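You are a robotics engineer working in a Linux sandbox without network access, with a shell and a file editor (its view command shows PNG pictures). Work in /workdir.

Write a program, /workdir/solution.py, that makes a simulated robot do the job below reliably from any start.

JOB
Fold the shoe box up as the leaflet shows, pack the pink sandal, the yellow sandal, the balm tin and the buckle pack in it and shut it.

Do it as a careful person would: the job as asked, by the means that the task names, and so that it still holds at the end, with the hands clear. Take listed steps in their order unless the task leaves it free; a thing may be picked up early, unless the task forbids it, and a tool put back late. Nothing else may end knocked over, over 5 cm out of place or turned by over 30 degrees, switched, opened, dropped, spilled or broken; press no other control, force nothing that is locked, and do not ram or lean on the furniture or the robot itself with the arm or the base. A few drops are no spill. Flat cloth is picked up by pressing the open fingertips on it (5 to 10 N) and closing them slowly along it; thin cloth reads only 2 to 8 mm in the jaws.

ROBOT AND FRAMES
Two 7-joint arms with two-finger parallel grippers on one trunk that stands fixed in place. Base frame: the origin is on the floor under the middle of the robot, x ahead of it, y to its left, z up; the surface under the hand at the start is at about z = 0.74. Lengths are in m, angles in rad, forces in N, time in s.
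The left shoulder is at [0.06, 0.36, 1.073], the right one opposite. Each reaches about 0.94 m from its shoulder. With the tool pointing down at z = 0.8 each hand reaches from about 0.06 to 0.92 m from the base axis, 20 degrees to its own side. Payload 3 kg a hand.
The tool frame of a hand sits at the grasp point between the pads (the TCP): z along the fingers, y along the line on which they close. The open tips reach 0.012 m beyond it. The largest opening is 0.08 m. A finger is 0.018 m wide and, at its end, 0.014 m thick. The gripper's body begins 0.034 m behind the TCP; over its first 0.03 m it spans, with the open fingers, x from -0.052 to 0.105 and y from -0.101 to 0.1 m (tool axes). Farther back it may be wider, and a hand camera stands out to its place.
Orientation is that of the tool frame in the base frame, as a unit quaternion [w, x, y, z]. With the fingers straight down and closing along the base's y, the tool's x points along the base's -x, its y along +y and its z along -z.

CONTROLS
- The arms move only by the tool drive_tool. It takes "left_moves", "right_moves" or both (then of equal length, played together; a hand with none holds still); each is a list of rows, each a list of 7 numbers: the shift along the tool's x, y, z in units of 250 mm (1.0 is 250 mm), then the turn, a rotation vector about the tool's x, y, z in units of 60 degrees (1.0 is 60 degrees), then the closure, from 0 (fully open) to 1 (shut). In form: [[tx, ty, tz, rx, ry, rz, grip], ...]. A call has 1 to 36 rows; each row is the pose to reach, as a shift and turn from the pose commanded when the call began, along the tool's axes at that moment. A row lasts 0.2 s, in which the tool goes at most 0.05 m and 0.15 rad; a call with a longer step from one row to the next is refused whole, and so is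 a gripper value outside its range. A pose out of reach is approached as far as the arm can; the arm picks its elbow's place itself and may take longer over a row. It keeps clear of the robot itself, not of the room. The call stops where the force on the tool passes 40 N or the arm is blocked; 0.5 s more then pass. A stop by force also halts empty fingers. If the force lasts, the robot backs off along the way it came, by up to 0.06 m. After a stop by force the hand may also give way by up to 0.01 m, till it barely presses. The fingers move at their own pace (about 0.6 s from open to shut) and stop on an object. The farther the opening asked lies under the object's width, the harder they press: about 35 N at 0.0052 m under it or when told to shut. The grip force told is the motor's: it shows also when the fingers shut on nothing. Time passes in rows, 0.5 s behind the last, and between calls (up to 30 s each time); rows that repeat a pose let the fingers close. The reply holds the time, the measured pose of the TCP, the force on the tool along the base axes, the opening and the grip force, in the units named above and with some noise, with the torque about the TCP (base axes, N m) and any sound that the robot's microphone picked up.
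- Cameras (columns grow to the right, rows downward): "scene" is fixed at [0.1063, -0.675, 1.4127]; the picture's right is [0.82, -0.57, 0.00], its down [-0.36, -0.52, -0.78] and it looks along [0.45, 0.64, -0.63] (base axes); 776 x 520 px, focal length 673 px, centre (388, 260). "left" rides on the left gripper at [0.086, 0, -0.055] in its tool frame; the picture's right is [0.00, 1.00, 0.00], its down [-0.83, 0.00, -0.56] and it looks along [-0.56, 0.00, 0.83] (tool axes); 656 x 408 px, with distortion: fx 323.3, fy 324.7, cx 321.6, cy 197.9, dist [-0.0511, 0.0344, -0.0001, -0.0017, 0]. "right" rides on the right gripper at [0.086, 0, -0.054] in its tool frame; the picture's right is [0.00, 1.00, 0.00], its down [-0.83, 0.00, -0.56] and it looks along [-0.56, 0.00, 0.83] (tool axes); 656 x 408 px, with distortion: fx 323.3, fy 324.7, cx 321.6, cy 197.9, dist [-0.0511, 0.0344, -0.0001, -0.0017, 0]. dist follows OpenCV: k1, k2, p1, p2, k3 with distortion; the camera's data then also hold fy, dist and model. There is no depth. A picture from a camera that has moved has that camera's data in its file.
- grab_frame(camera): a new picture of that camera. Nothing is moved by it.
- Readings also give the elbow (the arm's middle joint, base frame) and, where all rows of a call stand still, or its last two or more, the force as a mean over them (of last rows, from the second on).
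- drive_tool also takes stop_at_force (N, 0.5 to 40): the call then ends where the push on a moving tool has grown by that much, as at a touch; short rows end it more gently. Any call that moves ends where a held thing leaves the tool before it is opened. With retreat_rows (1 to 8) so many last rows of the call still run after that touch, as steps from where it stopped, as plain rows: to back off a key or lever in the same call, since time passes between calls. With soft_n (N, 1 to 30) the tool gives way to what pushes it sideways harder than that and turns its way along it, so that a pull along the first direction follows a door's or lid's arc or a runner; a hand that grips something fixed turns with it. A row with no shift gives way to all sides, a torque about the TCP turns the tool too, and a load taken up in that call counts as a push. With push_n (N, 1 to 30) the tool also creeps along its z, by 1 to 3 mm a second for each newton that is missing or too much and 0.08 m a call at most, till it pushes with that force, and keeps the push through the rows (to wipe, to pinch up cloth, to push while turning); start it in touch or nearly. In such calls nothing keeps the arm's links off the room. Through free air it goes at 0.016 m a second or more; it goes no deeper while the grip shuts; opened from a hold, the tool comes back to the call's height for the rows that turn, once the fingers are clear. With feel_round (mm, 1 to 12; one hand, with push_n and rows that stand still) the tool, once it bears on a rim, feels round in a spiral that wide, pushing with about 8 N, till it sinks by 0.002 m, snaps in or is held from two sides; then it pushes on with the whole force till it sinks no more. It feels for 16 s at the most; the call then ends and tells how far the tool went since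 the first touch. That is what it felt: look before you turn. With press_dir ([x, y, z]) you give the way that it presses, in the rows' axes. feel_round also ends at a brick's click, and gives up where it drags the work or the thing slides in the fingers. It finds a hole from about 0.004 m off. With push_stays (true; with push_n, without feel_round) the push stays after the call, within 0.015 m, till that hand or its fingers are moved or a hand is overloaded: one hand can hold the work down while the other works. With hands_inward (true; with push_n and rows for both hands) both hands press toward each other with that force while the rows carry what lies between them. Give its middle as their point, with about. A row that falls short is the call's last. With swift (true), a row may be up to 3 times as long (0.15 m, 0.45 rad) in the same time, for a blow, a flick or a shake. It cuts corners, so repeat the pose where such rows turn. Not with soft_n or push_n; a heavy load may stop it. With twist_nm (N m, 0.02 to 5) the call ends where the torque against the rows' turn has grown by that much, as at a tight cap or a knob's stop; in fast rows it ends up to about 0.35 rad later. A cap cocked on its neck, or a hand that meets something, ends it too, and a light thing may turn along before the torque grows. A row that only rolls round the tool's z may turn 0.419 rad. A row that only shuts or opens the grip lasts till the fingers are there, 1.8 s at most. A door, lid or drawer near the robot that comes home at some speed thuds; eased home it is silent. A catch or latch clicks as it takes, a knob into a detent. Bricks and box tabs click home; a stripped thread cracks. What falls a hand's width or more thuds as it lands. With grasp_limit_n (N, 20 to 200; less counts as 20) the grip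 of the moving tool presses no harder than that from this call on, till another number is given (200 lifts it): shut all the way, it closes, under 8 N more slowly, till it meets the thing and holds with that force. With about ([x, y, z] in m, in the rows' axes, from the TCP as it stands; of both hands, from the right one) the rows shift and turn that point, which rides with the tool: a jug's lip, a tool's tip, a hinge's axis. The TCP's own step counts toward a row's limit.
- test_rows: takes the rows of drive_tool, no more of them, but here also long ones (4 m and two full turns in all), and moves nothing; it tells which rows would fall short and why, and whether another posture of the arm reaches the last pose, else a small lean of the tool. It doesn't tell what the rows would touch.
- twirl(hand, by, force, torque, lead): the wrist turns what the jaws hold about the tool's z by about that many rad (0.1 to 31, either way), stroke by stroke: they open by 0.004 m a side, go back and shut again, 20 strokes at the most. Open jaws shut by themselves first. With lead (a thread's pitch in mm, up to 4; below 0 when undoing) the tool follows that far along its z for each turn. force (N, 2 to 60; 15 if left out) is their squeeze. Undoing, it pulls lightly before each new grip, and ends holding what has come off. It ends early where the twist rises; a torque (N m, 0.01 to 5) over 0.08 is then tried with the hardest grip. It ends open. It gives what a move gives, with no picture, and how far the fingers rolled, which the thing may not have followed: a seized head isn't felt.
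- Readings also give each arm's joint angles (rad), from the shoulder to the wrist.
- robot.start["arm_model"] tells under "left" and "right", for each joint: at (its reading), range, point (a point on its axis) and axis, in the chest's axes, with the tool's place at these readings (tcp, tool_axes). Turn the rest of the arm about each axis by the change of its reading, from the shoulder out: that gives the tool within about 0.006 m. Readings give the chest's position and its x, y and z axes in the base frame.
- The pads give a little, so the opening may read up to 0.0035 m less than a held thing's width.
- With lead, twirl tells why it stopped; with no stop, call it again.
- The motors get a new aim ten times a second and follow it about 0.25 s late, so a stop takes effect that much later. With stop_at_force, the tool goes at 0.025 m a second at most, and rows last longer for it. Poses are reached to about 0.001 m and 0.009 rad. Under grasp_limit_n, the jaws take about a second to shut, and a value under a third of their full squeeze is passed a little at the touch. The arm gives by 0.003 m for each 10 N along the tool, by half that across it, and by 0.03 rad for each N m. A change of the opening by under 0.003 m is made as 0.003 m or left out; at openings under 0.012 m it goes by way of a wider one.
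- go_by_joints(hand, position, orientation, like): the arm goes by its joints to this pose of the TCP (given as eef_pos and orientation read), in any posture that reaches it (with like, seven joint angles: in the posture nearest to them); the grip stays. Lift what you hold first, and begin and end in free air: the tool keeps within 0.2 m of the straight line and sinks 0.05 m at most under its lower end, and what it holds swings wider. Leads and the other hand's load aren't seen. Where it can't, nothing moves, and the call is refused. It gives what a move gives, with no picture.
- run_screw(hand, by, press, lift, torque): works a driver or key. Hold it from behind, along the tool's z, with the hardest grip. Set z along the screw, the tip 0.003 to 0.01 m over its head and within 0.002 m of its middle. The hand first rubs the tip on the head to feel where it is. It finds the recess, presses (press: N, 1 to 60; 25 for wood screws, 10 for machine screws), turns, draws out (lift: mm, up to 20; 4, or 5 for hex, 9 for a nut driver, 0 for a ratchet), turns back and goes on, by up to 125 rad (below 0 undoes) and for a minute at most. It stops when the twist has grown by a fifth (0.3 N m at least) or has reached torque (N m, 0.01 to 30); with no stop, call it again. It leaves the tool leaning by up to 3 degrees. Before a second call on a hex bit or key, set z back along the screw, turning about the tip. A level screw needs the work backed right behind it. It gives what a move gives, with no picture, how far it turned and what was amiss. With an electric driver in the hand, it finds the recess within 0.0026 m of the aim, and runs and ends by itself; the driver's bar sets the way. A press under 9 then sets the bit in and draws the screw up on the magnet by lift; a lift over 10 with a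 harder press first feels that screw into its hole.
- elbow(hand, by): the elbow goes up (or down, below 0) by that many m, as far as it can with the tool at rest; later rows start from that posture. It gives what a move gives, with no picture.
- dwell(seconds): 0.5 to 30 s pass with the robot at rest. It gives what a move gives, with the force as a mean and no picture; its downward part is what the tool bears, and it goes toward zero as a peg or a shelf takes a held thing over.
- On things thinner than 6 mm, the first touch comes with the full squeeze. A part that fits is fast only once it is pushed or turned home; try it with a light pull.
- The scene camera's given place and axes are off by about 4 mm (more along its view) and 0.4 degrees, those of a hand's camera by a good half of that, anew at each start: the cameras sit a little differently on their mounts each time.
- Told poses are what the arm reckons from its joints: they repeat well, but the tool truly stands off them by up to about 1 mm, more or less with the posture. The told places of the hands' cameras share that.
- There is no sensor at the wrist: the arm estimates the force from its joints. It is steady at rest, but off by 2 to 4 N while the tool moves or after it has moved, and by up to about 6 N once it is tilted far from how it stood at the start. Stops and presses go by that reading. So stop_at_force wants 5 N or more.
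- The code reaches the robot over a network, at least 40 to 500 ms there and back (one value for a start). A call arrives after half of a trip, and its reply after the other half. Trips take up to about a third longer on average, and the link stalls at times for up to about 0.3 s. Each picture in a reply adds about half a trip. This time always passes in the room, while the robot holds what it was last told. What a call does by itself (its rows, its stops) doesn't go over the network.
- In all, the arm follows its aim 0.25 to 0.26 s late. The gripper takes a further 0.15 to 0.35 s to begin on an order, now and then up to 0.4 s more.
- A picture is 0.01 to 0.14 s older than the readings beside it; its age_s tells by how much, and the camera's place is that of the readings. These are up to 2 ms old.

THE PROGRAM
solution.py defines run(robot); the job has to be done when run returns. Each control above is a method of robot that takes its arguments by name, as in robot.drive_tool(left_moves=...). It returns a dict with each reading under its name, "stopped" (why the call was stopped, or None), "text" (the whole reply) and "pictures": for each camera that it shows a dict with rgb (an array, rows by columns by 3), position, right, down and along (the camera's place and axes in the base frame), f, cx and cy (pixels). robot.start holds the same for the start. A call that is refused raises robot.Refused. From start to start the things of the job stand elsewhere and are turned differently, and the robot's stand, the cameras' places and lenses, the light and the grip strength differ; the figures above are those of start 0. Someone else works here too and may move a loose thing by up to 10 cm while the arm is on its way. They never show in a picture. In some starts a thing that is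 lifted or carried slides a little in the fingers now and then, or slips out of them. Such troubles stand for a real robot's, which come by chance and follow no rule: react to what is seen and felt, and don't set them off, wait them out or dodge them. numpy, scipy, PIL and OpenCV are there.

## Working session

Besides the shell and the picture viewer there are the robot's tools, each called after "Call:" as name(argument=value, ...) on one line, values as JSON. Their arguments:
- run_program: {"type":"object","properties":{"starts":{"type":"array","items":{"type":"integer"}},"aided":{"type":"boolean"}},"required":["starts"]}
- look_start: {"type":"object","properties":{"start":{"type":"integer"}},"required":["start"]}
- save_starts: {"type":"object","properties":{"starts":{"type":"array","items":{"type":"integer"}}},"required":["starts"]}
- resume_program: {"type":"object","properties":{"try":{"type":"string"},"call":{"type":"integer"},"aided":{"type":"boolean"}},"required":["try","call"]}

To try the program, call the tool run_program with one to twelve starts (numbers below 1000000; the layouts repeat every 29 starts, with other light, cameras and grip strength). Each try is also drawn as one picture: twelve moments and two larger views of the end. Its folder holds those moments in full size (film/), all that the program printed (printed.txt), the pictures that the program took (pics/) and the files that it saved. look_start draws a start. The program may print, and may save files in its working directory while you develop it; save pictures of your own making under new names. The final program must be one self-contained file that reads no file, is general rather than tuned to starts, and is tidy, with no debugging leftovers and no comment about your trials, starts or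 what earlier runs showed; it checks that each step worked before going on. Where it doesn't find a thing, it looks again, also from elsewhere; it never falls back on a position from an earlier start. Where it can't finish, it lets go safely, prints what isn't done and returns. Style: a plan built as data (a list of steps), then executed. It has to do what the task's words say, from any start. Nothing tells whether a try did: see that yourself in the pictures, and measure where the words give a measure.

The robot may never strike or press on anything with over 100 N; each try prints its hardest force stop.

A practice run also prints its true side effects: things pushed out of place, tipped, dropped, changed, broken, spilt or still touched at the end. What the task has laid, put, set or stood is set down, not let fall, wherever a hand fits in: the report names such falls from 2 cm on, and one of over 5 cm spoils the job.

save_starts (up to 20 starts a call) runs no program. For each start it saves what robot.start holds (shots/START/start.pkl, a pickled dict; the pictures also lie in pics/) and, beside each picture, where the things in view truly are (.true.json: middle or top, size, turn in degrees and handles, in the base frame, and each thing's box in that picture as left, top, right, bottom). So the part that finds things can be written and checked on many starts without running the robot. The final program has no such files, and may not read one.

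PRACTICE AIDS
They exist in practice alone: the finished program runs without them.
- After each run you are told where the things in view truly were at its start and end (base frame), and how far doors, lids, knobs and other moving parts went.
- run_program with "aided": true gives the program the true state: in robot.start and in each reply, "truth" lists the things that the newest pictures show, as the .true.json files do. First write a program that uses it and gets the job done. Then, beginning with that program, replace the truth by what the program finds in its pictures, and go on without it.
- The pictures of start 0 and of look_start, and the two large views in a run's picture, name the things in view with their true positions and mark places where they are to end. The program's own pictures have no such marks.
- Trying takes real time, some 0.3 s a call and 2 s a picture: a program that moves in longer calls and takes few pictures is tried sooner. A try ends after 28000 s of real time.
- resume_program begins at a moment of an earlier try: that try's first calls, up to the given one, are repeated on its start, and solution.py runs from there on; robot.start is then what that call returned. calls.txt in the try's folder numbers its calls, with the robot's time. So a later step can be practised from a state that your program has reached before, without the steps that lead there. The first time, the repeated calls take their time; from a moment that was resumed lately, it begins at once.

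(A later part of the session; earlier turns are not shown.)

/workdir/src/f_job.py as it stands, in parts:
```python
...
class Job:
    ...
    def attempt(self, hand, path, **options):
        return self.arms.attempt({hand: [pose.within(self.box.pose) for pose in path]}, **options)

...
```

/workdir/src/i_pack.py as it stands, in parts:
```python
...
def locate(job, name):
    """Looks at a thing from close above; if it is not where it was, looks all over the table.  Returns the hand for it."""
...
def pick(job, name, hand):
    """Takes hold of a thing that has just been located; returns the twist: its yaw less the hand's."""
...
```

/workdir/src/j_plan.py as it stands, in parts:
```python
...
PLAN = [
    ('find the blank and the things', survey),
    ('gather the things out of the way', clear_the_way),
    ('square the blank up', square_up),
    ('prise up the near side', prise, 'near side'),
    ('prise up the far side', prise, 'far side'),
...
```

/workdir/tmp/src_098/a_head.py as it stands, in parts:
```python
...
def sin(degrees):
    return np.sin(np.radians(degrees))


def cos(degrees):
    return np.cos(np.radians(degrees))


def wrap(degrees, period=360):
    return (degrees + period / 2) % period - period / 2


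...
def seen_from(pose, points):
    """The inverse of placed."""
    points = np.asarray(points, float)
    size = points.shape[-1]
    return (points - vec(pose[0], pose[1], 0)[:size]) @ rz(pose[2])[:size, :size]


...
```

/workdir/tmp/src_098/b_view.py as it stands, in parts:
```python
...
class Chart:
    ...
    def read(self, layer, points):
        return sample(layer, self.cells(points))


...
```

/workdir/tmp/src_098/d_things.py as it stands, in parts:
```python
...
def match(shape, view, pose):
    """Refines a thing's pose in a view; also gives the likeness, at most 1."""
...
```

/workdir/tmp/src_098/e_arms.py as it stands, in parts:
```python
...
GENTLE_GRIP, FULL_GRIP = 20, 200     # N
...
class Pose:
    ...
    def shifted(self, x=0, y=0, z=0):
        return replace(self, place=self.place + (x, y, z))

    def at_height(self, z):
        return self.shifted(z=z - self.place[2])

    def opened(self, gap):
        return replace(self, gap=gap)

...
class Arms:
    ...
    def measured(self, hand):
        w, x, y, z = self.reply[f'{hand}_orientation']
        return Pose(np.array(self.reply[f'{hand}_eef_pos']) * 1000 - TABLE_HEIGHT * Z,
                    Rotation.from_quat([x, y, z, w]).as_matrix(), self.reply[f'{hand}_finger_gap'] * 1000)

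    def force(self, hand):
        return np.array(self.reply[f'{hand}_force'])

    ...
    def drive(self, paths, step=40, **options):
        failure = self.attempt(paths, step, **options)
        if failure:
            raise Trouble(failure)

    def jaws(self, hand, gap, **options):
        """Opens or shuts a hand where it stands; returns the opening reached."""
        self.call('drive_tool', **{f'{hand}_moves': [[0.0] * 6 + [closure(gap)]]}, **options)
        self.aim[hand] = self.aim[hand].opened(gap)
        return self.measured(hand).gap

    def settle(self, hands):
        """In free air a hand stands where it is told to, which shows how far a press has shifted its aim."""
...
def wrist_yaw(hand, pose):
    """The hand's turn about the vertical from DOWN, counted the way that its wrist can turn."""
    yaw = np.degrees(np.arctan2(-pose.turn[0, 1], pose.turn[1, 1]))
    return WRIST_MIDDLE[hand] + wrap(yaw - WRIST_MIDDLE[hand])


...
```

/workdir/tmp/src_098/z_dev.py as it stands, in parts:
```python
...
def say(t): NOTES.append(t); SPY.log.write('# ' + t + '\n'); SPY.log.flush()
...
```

View /workdir/tmp/a.png

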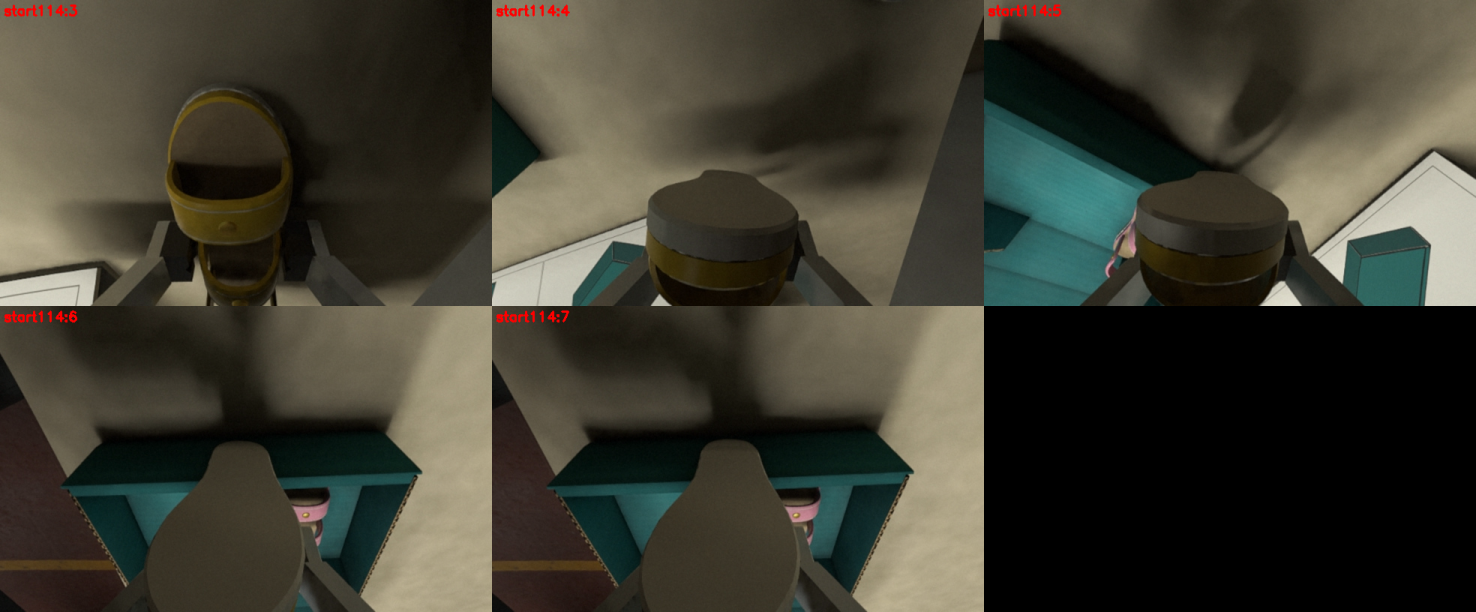

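```bash
cd /workdir && cat > tmp/ex_carry.py <<'E'
def held(job, name, hand, tag):
    SPY.fresh = {}; SPY.grab_frame(camera=hand); t = SPY.fresh.get(name); m = job.arms.measured(hand); yaw = wrist_yaw(hand, m)
    say(f"   {SPY.n} held{len(SPY.shots) - 1} {tag} at {seen_from(job.box.pose, m.place)} g{m.gap:.1f} " + (f"{m.turn.T @ (np.array(t['centre']) * 1000 - 740 * Z - m.place)} yaw {wrap(t['yaw'] - yaw):.0f} tilt {t.get('tilt')}" if t else 'unseen'))
def test(job, name):
    arms = job.arms; hand = 'left'
    for k in range(6):
        locate(job, name); pick(job, name, hand); taken = arms.aim[hand]
        arms.attempt({hand: [taken.at_height(105), taken.at_height(105).shifted(x=-40)]}, step=25); held(job, name, hand, 'lifted')
        arms.attempt({hand: [taken.at_height(105)]}, step=25)
        f = arms.attempt({hand: [taken.at_height(18.5)]}, step=4, stop_at_force=7); held(job, name, hand, 'down')
        arms.jaws(hand, 54); held(job, name, hand, 'open'); arms.drive({hand: [arms.aim[hand].at_height(110)]}, grasp_limit_n=FULL_GRIP); arms.settle([hand])
PLAN[23] = ('test', test, 'yellow sandal')
E
./build.py from=100_start114:23 last=23 extra=tmp/ex_carry.py; python3 - <<'E'
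import re,glob
import numpy as np
D=[]
for f in sorted(glob.glob('/workdir/runs/0[89]*/log.txt')+glob.glob('/workdir/runs/100*/log.txt')):
    A=open(f).read().split('\n'); I=[i for i,l in enumerate(A) if re.match(r'\d+ \d+s',l)]; L=[A[i] for i in I]
    for i,l in enumerate(L[:-1]):
        if ' pick:' in l and ' pick:' not in L[i+1]:
            g=re.findall(r'\[([^\]]+)\] F\[[^\]]+\] g([\d.]+)',l); h=0 if float(g[0][0].split()[2])<float(g[1][0].split()[2]) else 1
            nxt=[k for k in range(i+1,min(i+5,len(L))) if 'set_down' in L[k] or 'carry' in L[k]]
            if not nxt: continue
            g2=re.findall(r'\[([^\]]+)\] F\[[^\]]+\] g([\d.]+)',L[nxt[0]])[h]; a,b=float(g[h][1]),float(g2[1])
            if 34<a<43: D.append(a-b)
            if abs(a-b)>2 or 'stopped' in A[I[nxt[0]]+1]: print(f.split('/')[-2],'LR'[h],a,b,g[h][0],'->',g2[0],A[I[nxt[0]]+1][:75] if '!' in A[I[nxt[0]]+1] else '')
print(len(D),np.histogram(D,[-9,-1,-0.5,0.5,1,1.5,2,2.5,3,5,50]))
E
```

```text
resume 100_start114 call 559
081_start0 R 32.9 16.4 31.9 -385.3 19.3 -> -15.5 -440.4 49.5    ! stopped in row 7 (right hand): the held thing left the tool; the comma
081_start13 L 46.6 34.7 -38.9 363.2 20.6 -> -38.7 360.2 104.5    ! stopped in row 5 (left hand): the held thing left the tool; the comman
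081_start14 R 33.0 28.3 202.9 -213.2 20.3 -> 236.6 -253.9 65.4    ! stopped in row 5 (right hand): the held thing left the tool; the comma
081_start14 L 46.4 26.7 301. 120.4 20.7 -> 285.1 111.6 105.7    ! stopped in row 5 (left hand): the held thing left the tool; the comman
082_start15 R 33.0 4.5 122.5 -429.6 19.5 -> 122.3 -429.7 97.     ! heard: thud
082_start5 R 41.4 36.5 -126.6 -474.7 20.3 -> -127.9 -474.2 37.9 
083_start0 L 68.0 37.6 -109.2 302.1 20.  -> -111.5 331.6 37.5 
083_start0 R 54.0 27.2 32.5 -385.6 21.2 -> -15.2 -441. 38.8    ! stopped in row 8 (right hand): the held thing left the tool; the comma
083_start0 L 68.0 37.3 6.3 334.8 20.2 -> 49.9 -5.4 40.5 
083_start0 R 68.2 35.8 277.6 -357. 20.5 -> -49.9 -3.7 64.4 
083_start0 L 67.9 46.4 159. 282.2 20.5 -> -0.4 -35.3 40.9 
083_start0 R 54.2 32.8 -49.1 -434.4 20.2 -> -2. 26.8 64.5 
083_start12 R 68.0 38.1 -96.7 -394.3 20.  -> -120.2 -393.8 38.3 
083_start12 L 68.0 37.8 51.1 309.6 19.8 -> 50.3 -4.3 40.8 
083_start12 R 67.8 38.3 -150.5 -393.2 19.9 -> -50.3 -4.9 40.4 
083_start12 L 67.1 46.6 -36.8 237.2 20.1 -> -0. -36. 41.7 
083_start12 R 54.1 33.0 46. -423. 19.6 -> 2.1 26.9 40.8 
083_start13 R 68.0 37.1 100.3 -426.7 20.1 -> 73.5 -531.2 37.7 
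083_start13 L 68.0 46.6 -52.8 248.7 19.7 -> -87.3 277.9 37.5 
083_start13 L 67.7 35.0 -121.1 317.3 20.2 -> 49.8 -5. 40.3 
083_start13 R 68.3 37.1 -70.9 -476.3 19.3 -> -50.6 -4.5 63.7 
083_start13 L 68.3 46.6 21.8 343.3 19.7 -> -1.5 -35.1 41.1 
083_start13 R 54.1 33.0 92.5 -373.2 19.8 -> -0.8 25.4 41.3 
083_start15 R 67.8 36.5 -68.2 -412.2 19.9 -> -80.2 -425.6 37.9 
083_start15 L 68.2 40.0 51.2 277.2 20.2 -> 68. 296.5 63.1    ! stopped in row 5 (left hand): the held thing left the tool; the comman
083_start15 L 67.8 46.7 41. 270.9 20.3 -> 42.6 303.8 38.  
083_start15 L 67.8 35.8 -158.8 303.2 20.2 -> 48.6 -5.1 39.3 
083_start15 R 68.5 36.2 -112.5 -408.9 20.1 -> -49.6 -4.8 42.2 
083_start15 L 67.8 46.7 73.9 302.9 19.4 -> -0.6 -34.6 41.1 
083_start15 R 53.4 33.0 102.3 -429.3 20.1 -> 0.3 25.3 65.7 
083_start21 L 68.0 36.7 84.9 301.1 19.9 -> 141.8 292.7 37.8 
083_start21 R 54.1 33.1 17.3 -394.4 19.5 -> -30.5 -448. 37.6 
083_start21 L 67.6 36.9 83.1 284.1 19.6 -> 49.2 -4.7 40.6 
083_start21 R 68.6 38.6 143.1 -485. 19.9 -> -49.4 -5.1 111.6 
083_start21 L 67.6 46.7 202.6 207.9 20.5 -> 0.4 -35.1 41.2 
083_start21 R 54.0 33.1 5.6 -524.7 19.4 -> -0.1 25.8 154.3 
083_start22 L 67.8 35.6 -14.2 342.7 20.3 -> 49.9 -5. 42.6 
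083_start22 R 67.8 37.8 -137.7 -416.8 20.1 -> -48.4 -4.7 42.4 
083_start22 L 67.8 46.2 163.1 232.6 20.3 -> 1.2 -35.3 42.5 
083_start22 R 53.8 33.6 109.1 -403.8 19.2 -> 0.3 26.8 40.8 
083_start24 R 54.5 33.0 101. -429.6 20.2 -> 130.9 -446.5 37.7 
083_start24 L 67.9 38.5 -17.3 362.4 20.5 -> 49.6 -5.6 39.8 
083_start24 R 67.5 36.7 -108.5 -420.4 20.5 -> -51.1 -4.9 40.  
083_start24 L 68.0 46.7 291.5 316.5 19.4 -> -0.5 -35.6 40.5 
083_start24 R 53.6 33.0 77. -364.3 20.2 -> -2.3 26.7 41.6 
083_start26 L 68.0 46.5 65.9 326.9 20.  -> 88.9 370.6 38.5 
083_start26 L 67.5 34.1 191.8 295. 20.2 -> 50. -4.2 39.7 
083_start26 R 68.1 36.7 28.1 -543. 19.5 -> -53.9 -6. 157.6 
083_start26 L 67.9 46.5 197.2 148.7 20.1 -> -0.6 -35. 41.6 
083_start26 R 53.6 32.9 93.2 -391.9 20.3 -> -2.4 26.2 66.9 
083_start3 R 68.0 35.3 -215.7 -304.3 19.4 -> -186.3 -381.1 38.5 
083_start3 L 68.0 37.4 -92. 340.1 20.4 -> 50.6 -3.9 40.3 
083_start3 R 68.0 35.6 -129.2 -387.8 20.3 -> -51.2 -4.7 40.4 
083_start3 L 68.0 46.4 50.6 339.3 20.6 -> -1.2 -35.7 43.7 
083_start3 R 54.0 32.8 55.3 -431.7 20.3 -> -0.1 25.8 66.4 
083_start5 R 54.3 32.7 197.2 -278.4 20.  -> 261.8 -320.9 38.5 
083_start5 L 68.0 35.7 -153.1 283.6 20.  -> 49.4 -4.5 40.9 
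083_start5 R 68.0 37.6 -132.3 -474.5 19.6 -> -51.4 -5.2 65.  
083_start5 L 68.0 46.7 -72.6 286.2 19.8 -> -2. -34.6 39.9 
083_start5 R 54.0 32.7 76.4 -390. 20.  -> -2.3 25.8 39.4 
084_start15 R 67.8 37.1 -63.7 -413.2 19.8 -> -75.7 -426.9 38.5 
084_start15 L 67.8 46.7 47.6 275.3 19.4 -> 65.7 295.4 37.  
084_start5 R 54.3 32.7 197.3 -278.2 20.3 -> 261.8 -320.6 37.9 
085_start3 R 68.0 35.3 -215.6 -304.2 19.9 -> -186.6 -381.5 38.2 
085_start5 R 54.3 32.7 197.3 -278.4 19.9 -> 261.8 -320.7 37.6 
086_start15 R 68.2 34.2 -126.9 -393.2 19.9 -> -93.4 -428.9 37.8 
086_start15 L 67.8 46.7 40.4 279.8 20.5 -> 45.2 297.6 38.8 
086_start26 L 68.0 46.5 22.1 283.5 19.6 -> 89.3 371. 38.3 
086_start5 R 54.3 32.7 197.2 -278.2 19.6 -> 261.7 -320.7 38.  
086_start5 R 71.4 50.5 117.2 -387.4 20.3 -> 114. -381.8 37.8 
087_start26 L 68.0 46.5 65.6 327.6 20.  -> 83.8 381.1 38.3 
087_start5 R 54.3 32.7 196.8 -278.7 19.6 -> 262.2 -320.4 37.6 
088_start21 R 38.8 18.8 155. -478.3 19.7 -> 97. -341.1 233.4    ! heard: thud
088_start6 L 46.4 0.0 209.3 328.5 19.9 -> 207.2 325.6 103.6    ! stopped in row 5 (left hand): the held thing left the tool; the comman
089_start37 L 35.3 9.8 207.4 218.4 19.8 -> 194. 200.7 105.3    ! stopped in row 6 (left hand): the held thing left the tool; the comman
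090_start49 R 36.5 33.9 133.9 -403.6 18.9 -> -47.1 -2.8 56.5 
090_start52 R 32.9 22.0 -172.6 -393. 20.  -> -173.5 -393.3 164.4    ! stopped in row 6 (right hand): the held thing left the tool; the comma
090_start57 L 37.4 0.0 106.3 324.2 19.1 -> 103.4 309.7 104.6    ! stopped in row 5 (left hand): the held thing left the tool; the comman
097_start57 L 37.6 0.0 -54.3 307.9 19.9 -> -60.1 320.7 58.1    ! stopped in row 5 (left hand): the held thing left the tool; the comman
097_start57 R 35.6 5.5 -92.8 -461.4 20.6 -> -92.9 -462.3 199.9    ! heard: thud
099_start104 R 37.5 19.3 61. -484.9 20.1 -> 60. -484.2 152.4    ! heard: thud
099_start112 R 38.4 18.6 -51. -501.9 20.  -> -48.5 -243.5 232.2    ! heard: thud
100_start114 L 36.5 29.3 145.1 279.1 20.8 -> -47.7 -7.9 91.2    ! stopped in row 20 (left hand): the force on the tool passed its limit 
100_start21 L 37.6 37.4 69.2 -140.1 20.4 -> 271.4 113.5 66.3    ! stopped in row 18 (left hand): the force on the tool passed its limit 
100_start21 L 37.0 37.0 66.3 -139. 19.9 -> 310.9 163.3 65.3    ! stopped in row 21 (left hand): the force on the tool passed its limit 
100_start21 L 37.2 33.8 295.7 241.3 19.9 -> -48.5 -5.5 57.4 
100_start48 L 46.4 34.5 63.3 348.8 20.4 -> 62.6 349.4 90.4    ! stopped in row 4 (left hand): the held thing left the tool; the comman
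223 (array([  0,   0, 152,  37,  19,   4,   0,   1,   2,   8]), array([-9. , -1. , -0.5,  0.5,  1. ,  1.5,  2. ,  2.5,  3. ,  5. , 50. ]))
```

Call:
resume_program(try="100_start114", call=559, aided=true)

```text
start 114: the program ran to its end; ended at 1450 s after 95 calls; force stops 0; side effects: yellow sandal was let fall 4 cm into its place; picture: runs/102_start114/film.png
truly, at the start (base frame, m): shoe box middle [0.646, 0.015, 0.741], turned 143.0 degrees; pink sandal middle [0.52, 0.363, 0.76], turned 106.0 degrees; shoe box inside top [0.645, 0.013, 0.743], turned 143.0 degrees; yellow sandal middle [0.549, -0.391, 0.76], turned -172.0 degrees; balm tin middle [0.659, 0.323, 0.75], turned -150.0 degrees; buckle pack middle [0.847, -0.217, 0.751], turned 47.0 degrees; shoe box lid middle [0.521, -0.151, 0.741], turned to -0.0 degrees (shut 90.0, open 0.0); shoe box lid flap middle [0.463, -0.228, 0.741], turned to 0.0 degrees (shut 90.0, open 0.0); shoe box left lid wing middle [0.616, -0.226, 0.741], turned to 0.0 degrees (shut 90.0, open 0.0); shoe box back wall middle [0.582, -0.07, 0.741], turned to -0.0 degrees (shut 90.0, open 0.0); shoe box right lid wing middle [0.423, -0.081, 0.741], turned to 0.0 degrees (shut 90.0, open 0.0); shoe box left back ear middle [0.687, -0.149, 0.741], turned to 0.0 degrees (shut 90.0, open 0.0); shoe box right back ear middle [0.478, 0.009, 0.741], turned to 0.0 degrees (shut 90.0, open 0.0); shoe box left side middle [0.751, -0.065, 0.741], turned to 0.0 degrees (shut 90.0, open 0.0); shoe box right side middle [0.542, 0.094, 0.741], turned to 0.0 degrees (shut 90.0, open 0.0); shoe box right front ear middle [0.606, 0.179, 0.741], turned to -0.0 degrees (shut 90.0, open 0.0)
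truly, at the end (base frame, m): shoe box middle [0.647, 0.08, 0.741], turned -180.0 degrees; pink sandal middle [0.692, 0.076, 0.763], turned 91.0 degrees; shoe box inside top [0.647, 0.078, 0.743], turned -180.0 degrees; yellow sandal middle [0.76, 0.353, 0.76], turned -175.0 degrees; balm tin middle [0.68, 0.422, 0.75], turned -165.0 degrees; buckle pack middle [0.589, 0.421, 0.751], turned -15.0 degrees; shoe box lid flap middle [0.648, -0.126, 0.917], turned to 48.8 degrees (shut 90.0, open 0.0); shoe box lid middle [0.648, -0.084, 0.836], turned to 9.6 degrees (shut 90.0, open 0.0); shoe box left lid wing middle [0.747, -0.07, 0.85], turned to 98.4 degrees (shut 90.0, open 0.0); shoe box right lid wing middle [0.548, -0.071, 0.85], turned to 97.6 degrees (shut 90.0, open 0.0); shoe box wall top middle [0.646, 0.158, 0.791], turned to 89.5 degrees (shut 90.0, open 0.0); shoe box back wall middle [0.647, -0.02, 0.758], turned to 43.2 degrees (shut 90.0, open 0.0); shoe box front wall middle [0.646, 0.162, 0.766], turned to 89.4 degrees (shut 90.0, open 0.0); shoe box left back ear middle [0.726, 0.002, 0.766], turned to 89.1 degrees (shut 90.0, open 0.0); shoe box right back ear middle [0.569, 0.001, 0.765], turned to 89.6 degrees (shut 90.0, open 0.0); shoe box left side middle [0.753, 0.081, 0.766], turned to 89.9 degrees (shut 90.0, open 0.0)
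truly, parts that move: shoe box lid turns from 90 (shut) to 0 (open) degrees: -0 at the start, -0 to 9.6 on the way, 9.6 at the end; shoe box lid flap turns from 90 (shut) to 0 (open) degrees: 0 at the start, 0 to 48.8 on the way, 48.8 at the end; shoe box left lid wing turns from 90 (shut) to 0 (open) degrees: 0 at the start, 0 to 98.4 on the way, 98.4 at the end; shoe box back wall turns from 90 (shut) to 0 (open) degrees: -0 at the start, -0 to 43.2 on the way, 43.2 at the end; shoe box right lid wing turns from 90 (shut) to 0 (open) degrees: 0 at the start, 0 to 97.6 on the way, 97.6 at the end; shoe box left back ear turns from 90 (shut) to 0 (open) degrees: 0 at the start, 0 to 89.1 on the way, 89.1 at the end; shoe box right back ear turns from 90 (shut) to 0 (open) degrees: 0 at the start, 0 to 89.6 on the way, 89.6 at the end; shoe box left side turns from 90 (shut) to 0 (open) degrees: 0 at the start, 0 to 89.9 on the way, 89.9 at the end
END in step 23, 0 troubles, 130s real
```

```bash
cd /workdir && grep "held\|>>" runs/102_start114/notes.txt | cut -c1-200
```

```text
   568 held2 lifted at [105.  279.4 105.6] g36.1 [-0.6 -0.5  0.6] yaw -179 tilt 0
   571 held3 down at [145.3 278.6  20.2] g36.1 [-0.3 -0.1  0.2] yaw -179 tilt 0
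   573 held4 open at [145.3 278.6  20.2] g54.3 [-0.3 -0.1  0.2] yaw -179 tilt 0
   584 held7 lifted at [105.5 279.6 104.8] g36.1 [-1.1 -0.7  0.8] yaw -179 tilt 1
   587 held8 down at [145.9 278.7  19.8] g36.1 [-0.7 -1.2 -0.2] yaw -179 tilt 0
   589 held9 open at [145.7 278.7  18.3] g54.3 [-0.9 -0.2 -1.7] yaw -179 tilt 0
   600 held12 lifted at [106.8 279.3 104.5] g36.1 [ 0.2 -0.4  0.5] yaw -179 tilt 0
   603 held13 down at [146.6 279.1  19.8] g36.1 [ 0.  -0.6 -0.2] yaw -179 tilt 0
   605 held14 open at [146.6 279.1  19.8] g54.0 [ 0.  -0.6 -0.2] yaw -179 tilt 0
   616 held17 lifted at [106.6 279.3 104.9] g35.7 [ 0.  -0.4  0.9] yaw -178 tilt 0
   619 held18 down at [146.9 278.9  19.9] g35.7 [-0.7 -0.4 -0.1] yaw -178 tilt 0
   621 held19 open at [146.9 278.8  18.2] g54.0 [-0.7 -0.3 -1.8] yaw -178 tilt 0
   632 held22 lifted at [107.1 278.2 104.5] g36.1 [-0.5 -0.3  0.5] yaw -179 tilt 0
   635 held23 down at [147.9 278.   19.7] g36.1 [-0.7 -0.5 -0.3] yaw -179 tilt 0
   637 held24 open at [147.8 278.   19.7] g54.0 [-0.8 -0.5 -0.3] yaw -179 tilt 0
   648 held27 lifted at [107.3 279.  104.8] g36.1 [-4.2 -1.2 11.8] yaw -180 tilt 51
   651 held28 down at [147.9 279.1  70.2] g35.7 [-3.7 -0.7 10.2] yaw -180 tilt 47
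   653 held29 open at [148.1 279.1  70.4] g53.6 [31.8 -5.4 50.4] yaw -177 tilt 0
```

```bash
cd /workdir && cat > tmp/ex_carry.py <<'E'
def held(job, name, hand, tag):
    SPY.fresh = {}; SPY.grab_frame(camera=hand); t = SPY.fresh.get(name); m = job.arms.measured(hand); yaw = wrist_yaw(hand, m)
    say(f"   {SPY.n} held{len(SPY.shots) - 1} {tag} at {seen_from(job.box.pose, m.place)} lean {np.degrees(np.arccos(-m.turn[2, 2])):.0f} F{job.arms.force(hand)} g{m.gap:.1f} " + (f"{m.turn.T @ (np.array(t['centre']) * 1000 - 740 * Z - m.place)} yaw {wrap(t['yaw'] - yaw):.0f} tilt {t.get('tilt')}" if t else 'unseen'))
def test(job, name):
    arms = job.arms; hand = 'left'; events = 0
    locate(job, name); pick(job, name, hand); home = arms.aim[hand]
    for k in range(30):
        f = arms.attempt({hand: [arms.aim[hand].at_height(130), home.at_height(130).shifted(x=-60), home.at_height(130).shifted(x=-20)]}, step=25)
        f = f or arms.attempt({hand: [arms.aim[hand].at_height(18.5)]}, step=4, stop_at_force=7)
        if arms.aim[hand].place[2] > 25 or arms.measured(hand).gap < 20:
            held(job, name, hand, f'lift {k} touch {f and f[:60]}'); mode = events % 3; events += 1
            if arms.measured(hand).gap > 20:
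                if mode == 0: f = arms.attempt({hand: [arms.aim[hand].at_height(20)]}, step=2, soft_n=5)
                if mode == 1: f = arms.attempt({hand: [arms.aim[hand].at_height(20)]}, step=4, stop_at_force=20)
                if mode == 2:
                    a = arms.aim[hand]; th0 = np.degrees(np.arcsin(min(1, (a.place[2] - 10) / 70)))
                    f = arms.attempt({hand: [a.shifted(*(a.turn[:, 0] * 70 * (cos(t) - cos(th0)))).at_height(10 + 70 * sin(t)) for t in np.linspace(th0, 8, 8)]}, step=4, stop_at_force=15)
                held(job, name, hand, f'mode {mode} {f and f[:60]}')
            arms.jaws(hand, 54); held(job, name, hand, 'open'); arms.drive({hand: [arms.aim[hand].at_height(130)]}, grasp_limit_n=FULL_GRIP); arms.settle([hand])
            if events == 6: return
            locate(job, name); pick(job, name, hand)
        else:
            arms.jaws(hand, 54); arms.drive({hand: [arms.aim[hand].at_height(20.5)]}); arms.jaws(hand, 0, grasp_limit_n=GENTLE_GRIP)
PLAN[23] = ('test', test, 'yellow sandal')
E
./build.py from=100_start114:23 last=23 extra=tmp/ex_carry.py
```

```text
resume 100_start114 call 559
```

Call:
resume_program(try="100_start114", call=559, aided=true)

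```text
start 114: the program ran to its end; ended at 1719 s after 165 calls; force stops 0; side effects: bx sandal yellow is still touched; picture: runs/103_start114/film.png
truly, at the start (base frame, m): shoe box middle [0.646, 0.015, 0.741], turned 143.0 degrees; pink sandal middle [0.52, 0.363, 0.76], turned 106.0 degrees; shoe box inside top [0.645, 0.013, 0.743], turned 143.0 degrees; yellow sandal middle [0.549, -0.391, 0.76], turned -172.0 degrees; balm tin middle [0.659, 0.323, 0.75], turned -150.0 degrees; buckle pack middle [0.847, -0.217, 0.751], turned 47.0 degrees; shoe box lid middle [0.521, -0.151, 0.741], turned to -0.0 degrees (shut 90.0, open 0.0); shoe box lid flap middle [0.463, -0.228, 0.741], turned to 0.0 degrees (shut 90.0, open 0.0); shoe box left lid wing middle [0.616, -0.226, 0.741], turned to 0.0 degrees (shut 90.0, open 0.0); shoe box back wall middle [0.582, -0.07, 0.741], turned to -0.0 degrees (shut 90.0, open 0.0); shoe box right lid wing middle [0.423, -0.081, 0.741], turned to 0.0 degrees (shut 90.0, open 0.0); shoe box left back ear middle [0.687, -0.149, 0.741], turned to 0.0 degrees (shut 90.0, open 0.0); shoe box right back ear middle [0.478, 0.009, 0.741], turned to 0.0 degrees (shut 90.0, open 0.0); shoe box left side middle [0.751, -0.065, 0.741], turned to 0.0 degrees (shut 90.0, open 0.0); shoe box right side middle [0.542, 0.094, 0.741], turned to 0.0 degrees (shut 90.0, open 0.0); shoe box right front ear middle [0.606, 0.179, 0.741], turned to -0.0 degrees (shut 90.0, open 0.0)
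truly, at the end (base frame, m): shoe box middle [0.647, 0.08, 0.741], turned -180.0 degrees; pink sandal middle [0.692, 0.076, 0.763], turned 91.0 degrees; shoe box inside top [0.647, 0.078, 0.743], turned -180.0 degrees; yellow sandal middle [0.772, 0.359, 0.76], turned -180.0 degrees; balm tin middle [0.68, 0.422, 0.75], turned -165.0 degrees; buckle pack middle [0.589, 0.421, 0.751], turned -15.0 degrees; shoe box lid flap middle [0.648, -0.126, 0.917], turned to 48.8 degrees (shut 90.0, open 0.0); shoe box lid middle [0.648, -0.084, 0.836], turned to 9.6 degrees (shut 90.0, open 0.0); shoe box front wall middle [0.646, 0.162, 0.766], turned to 89.4 degrees (shut 90.0, open 0.0); shoe box wall top middle [0.646, 0.158, 0.791], turned to 89.5 degrees (shut 90.0, open 0.0); shoe box back wall middle [0.647, -0.02, 0.758], turned to 43.2 degrees (shut 90.0, open 0.0); shoe box left side middle [0.753, 0.081, 0.766], turned to 89.9 degrees (shut 90.0, open 0.0); shoe box left back ear middle [0.726, 0.002, 0.766], turned to 89.1 degrees (shut 90.0, open 0.0); shoe box right back ear middle [0.569, 0.001, 0.765], turned to 89.6 degrees (shut 90.0, open 0.0); box leaflet middle [0.967, 0.101, 0.873], turned -77.0 degrees; shoe box right side middle [0.541, 0.079, 0.766], turned to 91.5 degrees (shut 90.0, open 0.0)
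truly, parts that move: shoe box lid turns from 90 (shut) to 0 (open) degrees: -0 at the start, -0 to 9.6 on the way, 9.6 at the end; shoe box lid flap turns from 90 (shut) to 0 (open) degrees: 0 at the start, 0 to 48.8 on the way, 48.8 at the end; shoe box left lid wing turns from 90 (shut) to 0 (open) degrees: 0 at the start, 0 to 98.4 on the way, 98.4 at the end; shoe box back wall turns from 90 (shut) to 0 (open) degrees: -0 at the start, -0 to 43.2 on the way, 43.2 at the end; shoe box right lid wing turns from 90 (shut) to 0 (open) degrees: 0 at the start, 0 to 97.6 on the way, 97.6 at the end; shoe box left back ear turns from 90 (shut) to 0 (open) degrees: 0 at the start, 0 to 89.1 on the way, 89.1 at the end; shoe box right back ear turns from 90 (shut) to 0 (open) degrees: 0 at the start, 0 to 89.6 on the way, 89.6 at the end; shoe box left side turns from 90 (shut) to 0 (open) degrees: 0 at the start, 0 to 89.9 on the way, 89.9 at the end
END in step 23, 0 troubles, 390s real
```

```bash
cd /workdir && grep "held\|>>" runs/103_start114/notes.txt | cut -c1-240
```

```text
   ! 647 test:1916 stopped in row 6 (left hand): the held thing left the tool; the commanded pose is now the measured one
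   648 held2 lift 16 touch stopped in row 6 (left hand): the held thing left the tool;  at [123.9 279.3 129. ] lean 0 F[ 1.6 -0.7 -2.2] g14.8 [ 37.4 -14.3 108.9] yaw -175 tilt 0
   650 held3 open at [123.9 279.3 129. ] lean 0 F[ 1.8 -0.6 -2.1] g53.6 [ 37.4 -14.3 108.9] yaw -175 tilt 0
```

```bash
cd /workdir && tail -12 runs/102_start114/calls.txt | cut -c1-150; cat > tmp/ex_carry.py <<'E'
def held(job, name, hand, tag):
    SPY.fresh = {}; SPY.grab_frame(camera=hand); t = SPY.fresh.get(name); m = job.arms.measured(hand); yaw = wrist_yaw(hand, m)
    say(f"   {SPY.n} held{len(SPY.shots) - 1} {tag} at {seen_from(job.box.pose, m.place)} lean {np.degrees(np.arccos(-m.turn[2, 2])):.0f} F{job.arms.force(hand)} g{m.gap:.1f} " + (f"{m.turn.T @ (np.array(t['centre']) * 1000 - 740 * Z - m.place)} yaw {wrap(t['yaw'] - yaw):.0f} tilt {t.get('tilt')}" if t else 'unseen'))
def test(job, name):
    arms = job.arms; hand = 'left'; arms.aim[hand] = arms.aim[hand].opened(0); held(job, name, hand, 'begin')
    f = arms.attempt({hand: [arms.aim[hand].at_height(18.5)]}, step=4, stop_at_force=7); held(job, name, hand, f'touch {f and f[:60]}')
    if MODE == 0: f = arms.attempt({hand: [arms.aim[hand].at_height(20)]}, step=2, soft_n=5)
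    if MODE == 1: f = arms.attempt({hand: [arms.aim[hand].at_height(20)]}, step=4, stop_at_force=20)
    if MODE == 2:
        a = arms.aim[hand]; th0 = np.degrees(np.arcsin(min(1, (a.place[2] - 10) / 70)))
        f = arms.attempt({hand: [a.shifted(*(a.turn[:, 0] * 70 * (cos(t) - cos(th0)))).at_height(10 + 70 * sin(t)) for t in np.linspace(th0, 8, 8)]}, step=4, stop_at_force=15)
    held(job, name, hand, f'mode {MODE} {f and f[:60]}')
    arms.jaws(hand, 54); held(job, name, hand, 'open'); arms.drive({hand: [arms.aim[hand].at_height(130)]}, grasp_limit_n=FULL_GRIP); arms.settle([hand])
PLAN[23] = ('test', test, 'yellow sandal')
MODE = 1
E
./build.py from=102_start114:23 call=648 last=23 extra=tmp/ex_carry.py
```

```text
643 1430.8 s grab_frame
644 1432.9 s drive_tool
645 1436.2 s drive_tool
646 1438.4 s drive_tool
647 1441.0 s drive_tool
648 1441.3 s grab_frame
649 1442.8 s drive_tool
650 1445.9 s drive_tool
651 1446.3 s grab_frame
652 1447.9 s drive_tool
653 1448.2 s grab_frame
654 1449.5 s drive_tool
resume 102_start114 call 648
```

Call:
resume_program(try="102_start114", call=648, aided=true)

```text
start 114: the program ran to its end; ended at 1453 s after 8 calls; force stops 0; side effects: none; picture: runs/104_start114/film.png
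truly, at the start (base frame, m): shoe box middle [0.646, 0.015, 0.741], turned 143.0 degrees; pink sandal middle [0.52, 0.363, 0.76], turned 106.0 degrees; shoe box inside top [0.645, 0.013, 0.743], turned 143.0 degrees; yellow sandal middle [0.549, -0.391, 0.76], turned -172.0 degrees; balm tin middle [0.659, 0.323, 0.75], turned -150.0 degrees; buckle pack middle [0.847, -0.217, 0.751], turned 47.0 degrees; shoe box lid middle [0.521, -0.151, 0.741], turned to -0.0 degrees (shut 90.0, open 0.0); shoe box lid flap middle [0.463, -0.228, 0.741], turned to 0.0 degrees (shut 90.0, open 0.0); shoe box left lid wing middle [0.616, -0.226, 0.741], turned to 0.0 degrees (shut 90.0, open 0.0); shoe box back wall middle [0.582, -0.07, 0.741], turned to -0.0 degrees (shut 90.0, open 0.0); shoe box right lid wing middle [0.423, -0.081, 0.741], turned to 0.0 degrees (shut 90.0, open 0.0); shoe box left back ear middle [0.687, -0.149, 0.741], turned to 0.0 degrees (shut 90.0, open 0.0); shoe box right back ear middle [0.478, 0.009, 0.741], turned to 0.0 degrees (shut 90.0, open 0.0); shoe box left side middle [0.751, -0.065, 0.741], turned to 0.0 degrees (shut 90.0, open 0.0); shoe box right side middle [0.542, 0.094, 0.741], turned to 0.0 degrees (shut 90.0, open 0.0); shoe box right front ear middle [0.606, 0.179, 0.741], turned to -0.0 degrees (shut 90.0, open 0.0)
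truly, at the end (base frame, m): shoe box middle [0.647, 0.08, 0.741], turned -180.0 degrees; pink sandal middle [0.692, 0.076, 0.763], turned 91.0 degrees; shoe box inside top [0.647, 0.078, 0.743], turned -180.0 degrees; yellow sandal middle [0.75, 0.358, 0.76], turned 180.0 degrees; balm tin middle [0.68, 0.422, 0.75], turned -165.0 degrees; buckle pack middle [0.589, 0.421, 0.751], turned -15.0 degrees; shoe box lid flap middle [0.648, -0.126, 0.917], turned to 48.8 degrees (shut 90.0, open 0.0); shoe box lid middle [0.648, -0.084, 0.836], turned to 9.6 degrees (shut 90.0, open 0.0); shoe box left lid wing middle [0.747, -0.07, 0.85], turned to 98.4 degrees (shut 90.0, open 0.0); shoe box right lid wing middle [0.548, -0.071, 0.85], turned to 97.6 degrees (shut 90.0, open 0.0); shoe box wall top middle [0.646, 0.158, 0.791], turned to 89.5 degrees (shut 90.0, open 0.0); shoe box front wall middle [0.646, 0.162, 0.766], turned to 89.4 degrees (shut 90.0, open 0.0); shoe box back wall middle [0.647, -0.02, 0.758], turned to 43.2 degrees (shut 90.0, open 0.0); shoe box left back ear middle [0.726, 0.002, 0.766], turned to 89.1 degrees (shut 90.0, open 0.0); shoe box right back ear middle [0.569, 0.001, 0.765], turned to 89.6 degrees (shut 90.0, open 0.0); shoe box left side middle [0.753, 0.081, 0.766], turned to 89.9 degrees (shut 90.0, open 0.0)
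truly, parts that move: shoe box lid turns from 90 (shut) to 0 (open) degrees: -0 at the start, -0 to 9.6 on the way, 9.6 at the end; shoe box lid flap turns from 90 (shut) to 0 (open) degrees: 0 at the start, 0 to 48.8 on the way, 48.8 at the end; shoe box left lid wing turns from 90 (shut) to 0 (open) degrees: 0 at the start, 0 to 98.4 on the way, 98.4 at the end; shoe box back wall turns from 90 (shut) to 0 (open) degrees: -0 at the start, -0 to 43.2 on the way, 43.2 at the end; shoe box right lid wing turns from 90 (shut) to 0 (open) degrees: 0 at the start, 0 to 97.6 on the way, 97.6 at the end; shoe box left back ear turns from 90 (shut) to 0 (open) degrees: 0 at the start, 0 to 89.1 on the way, 89.1 at the end; shoe box right back ear turns from 90 (shut) to 0 (open) degrees: 0 at the start, 0 to 89.6 on the way, 89.6 at the end; shoe box left side turns from 90 (shut) to 0 (open) degrees: 0 at the start, 0 to 89.9 on the way, 89.9 at the end
END in step 23, 0 troubles, 12s real
```

```bash
cd /workdir && grep "held\|>>" runs/104_start114/notes.txt | cut -c1-240
```

```text
   649 held0 begin at [107.8 279.4 105.4] lean 0 F[ 2.6 -1.  -0.7] g35.3 [ 2.2 -1.4  0.4] yaw 179 tilt 0
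   651 held1 touch stopped in row 22 (left hand): the force on the tool changed at [107.9 279.3  19.9] lean 0 F[ 1.4  0.3 -0.1] g35.3 [ 1.3 -1.4 -0.1] yaw 179 tilt 0
   653 held2 mode 1 None at [107.9 279.3  19.9] lean 0 F[ 1.2  0.3 -0.3] g35.3 [ 1.3 -1.4 -0.1] yaw 179 tilt 0
   655 held3 open at [107.9 279.3  19.8] lean 0 F[ 1.3  0.5 -0.1] g54.3 [ 1.3 -1.4 -0.2] yaw 179 tilt 0
```

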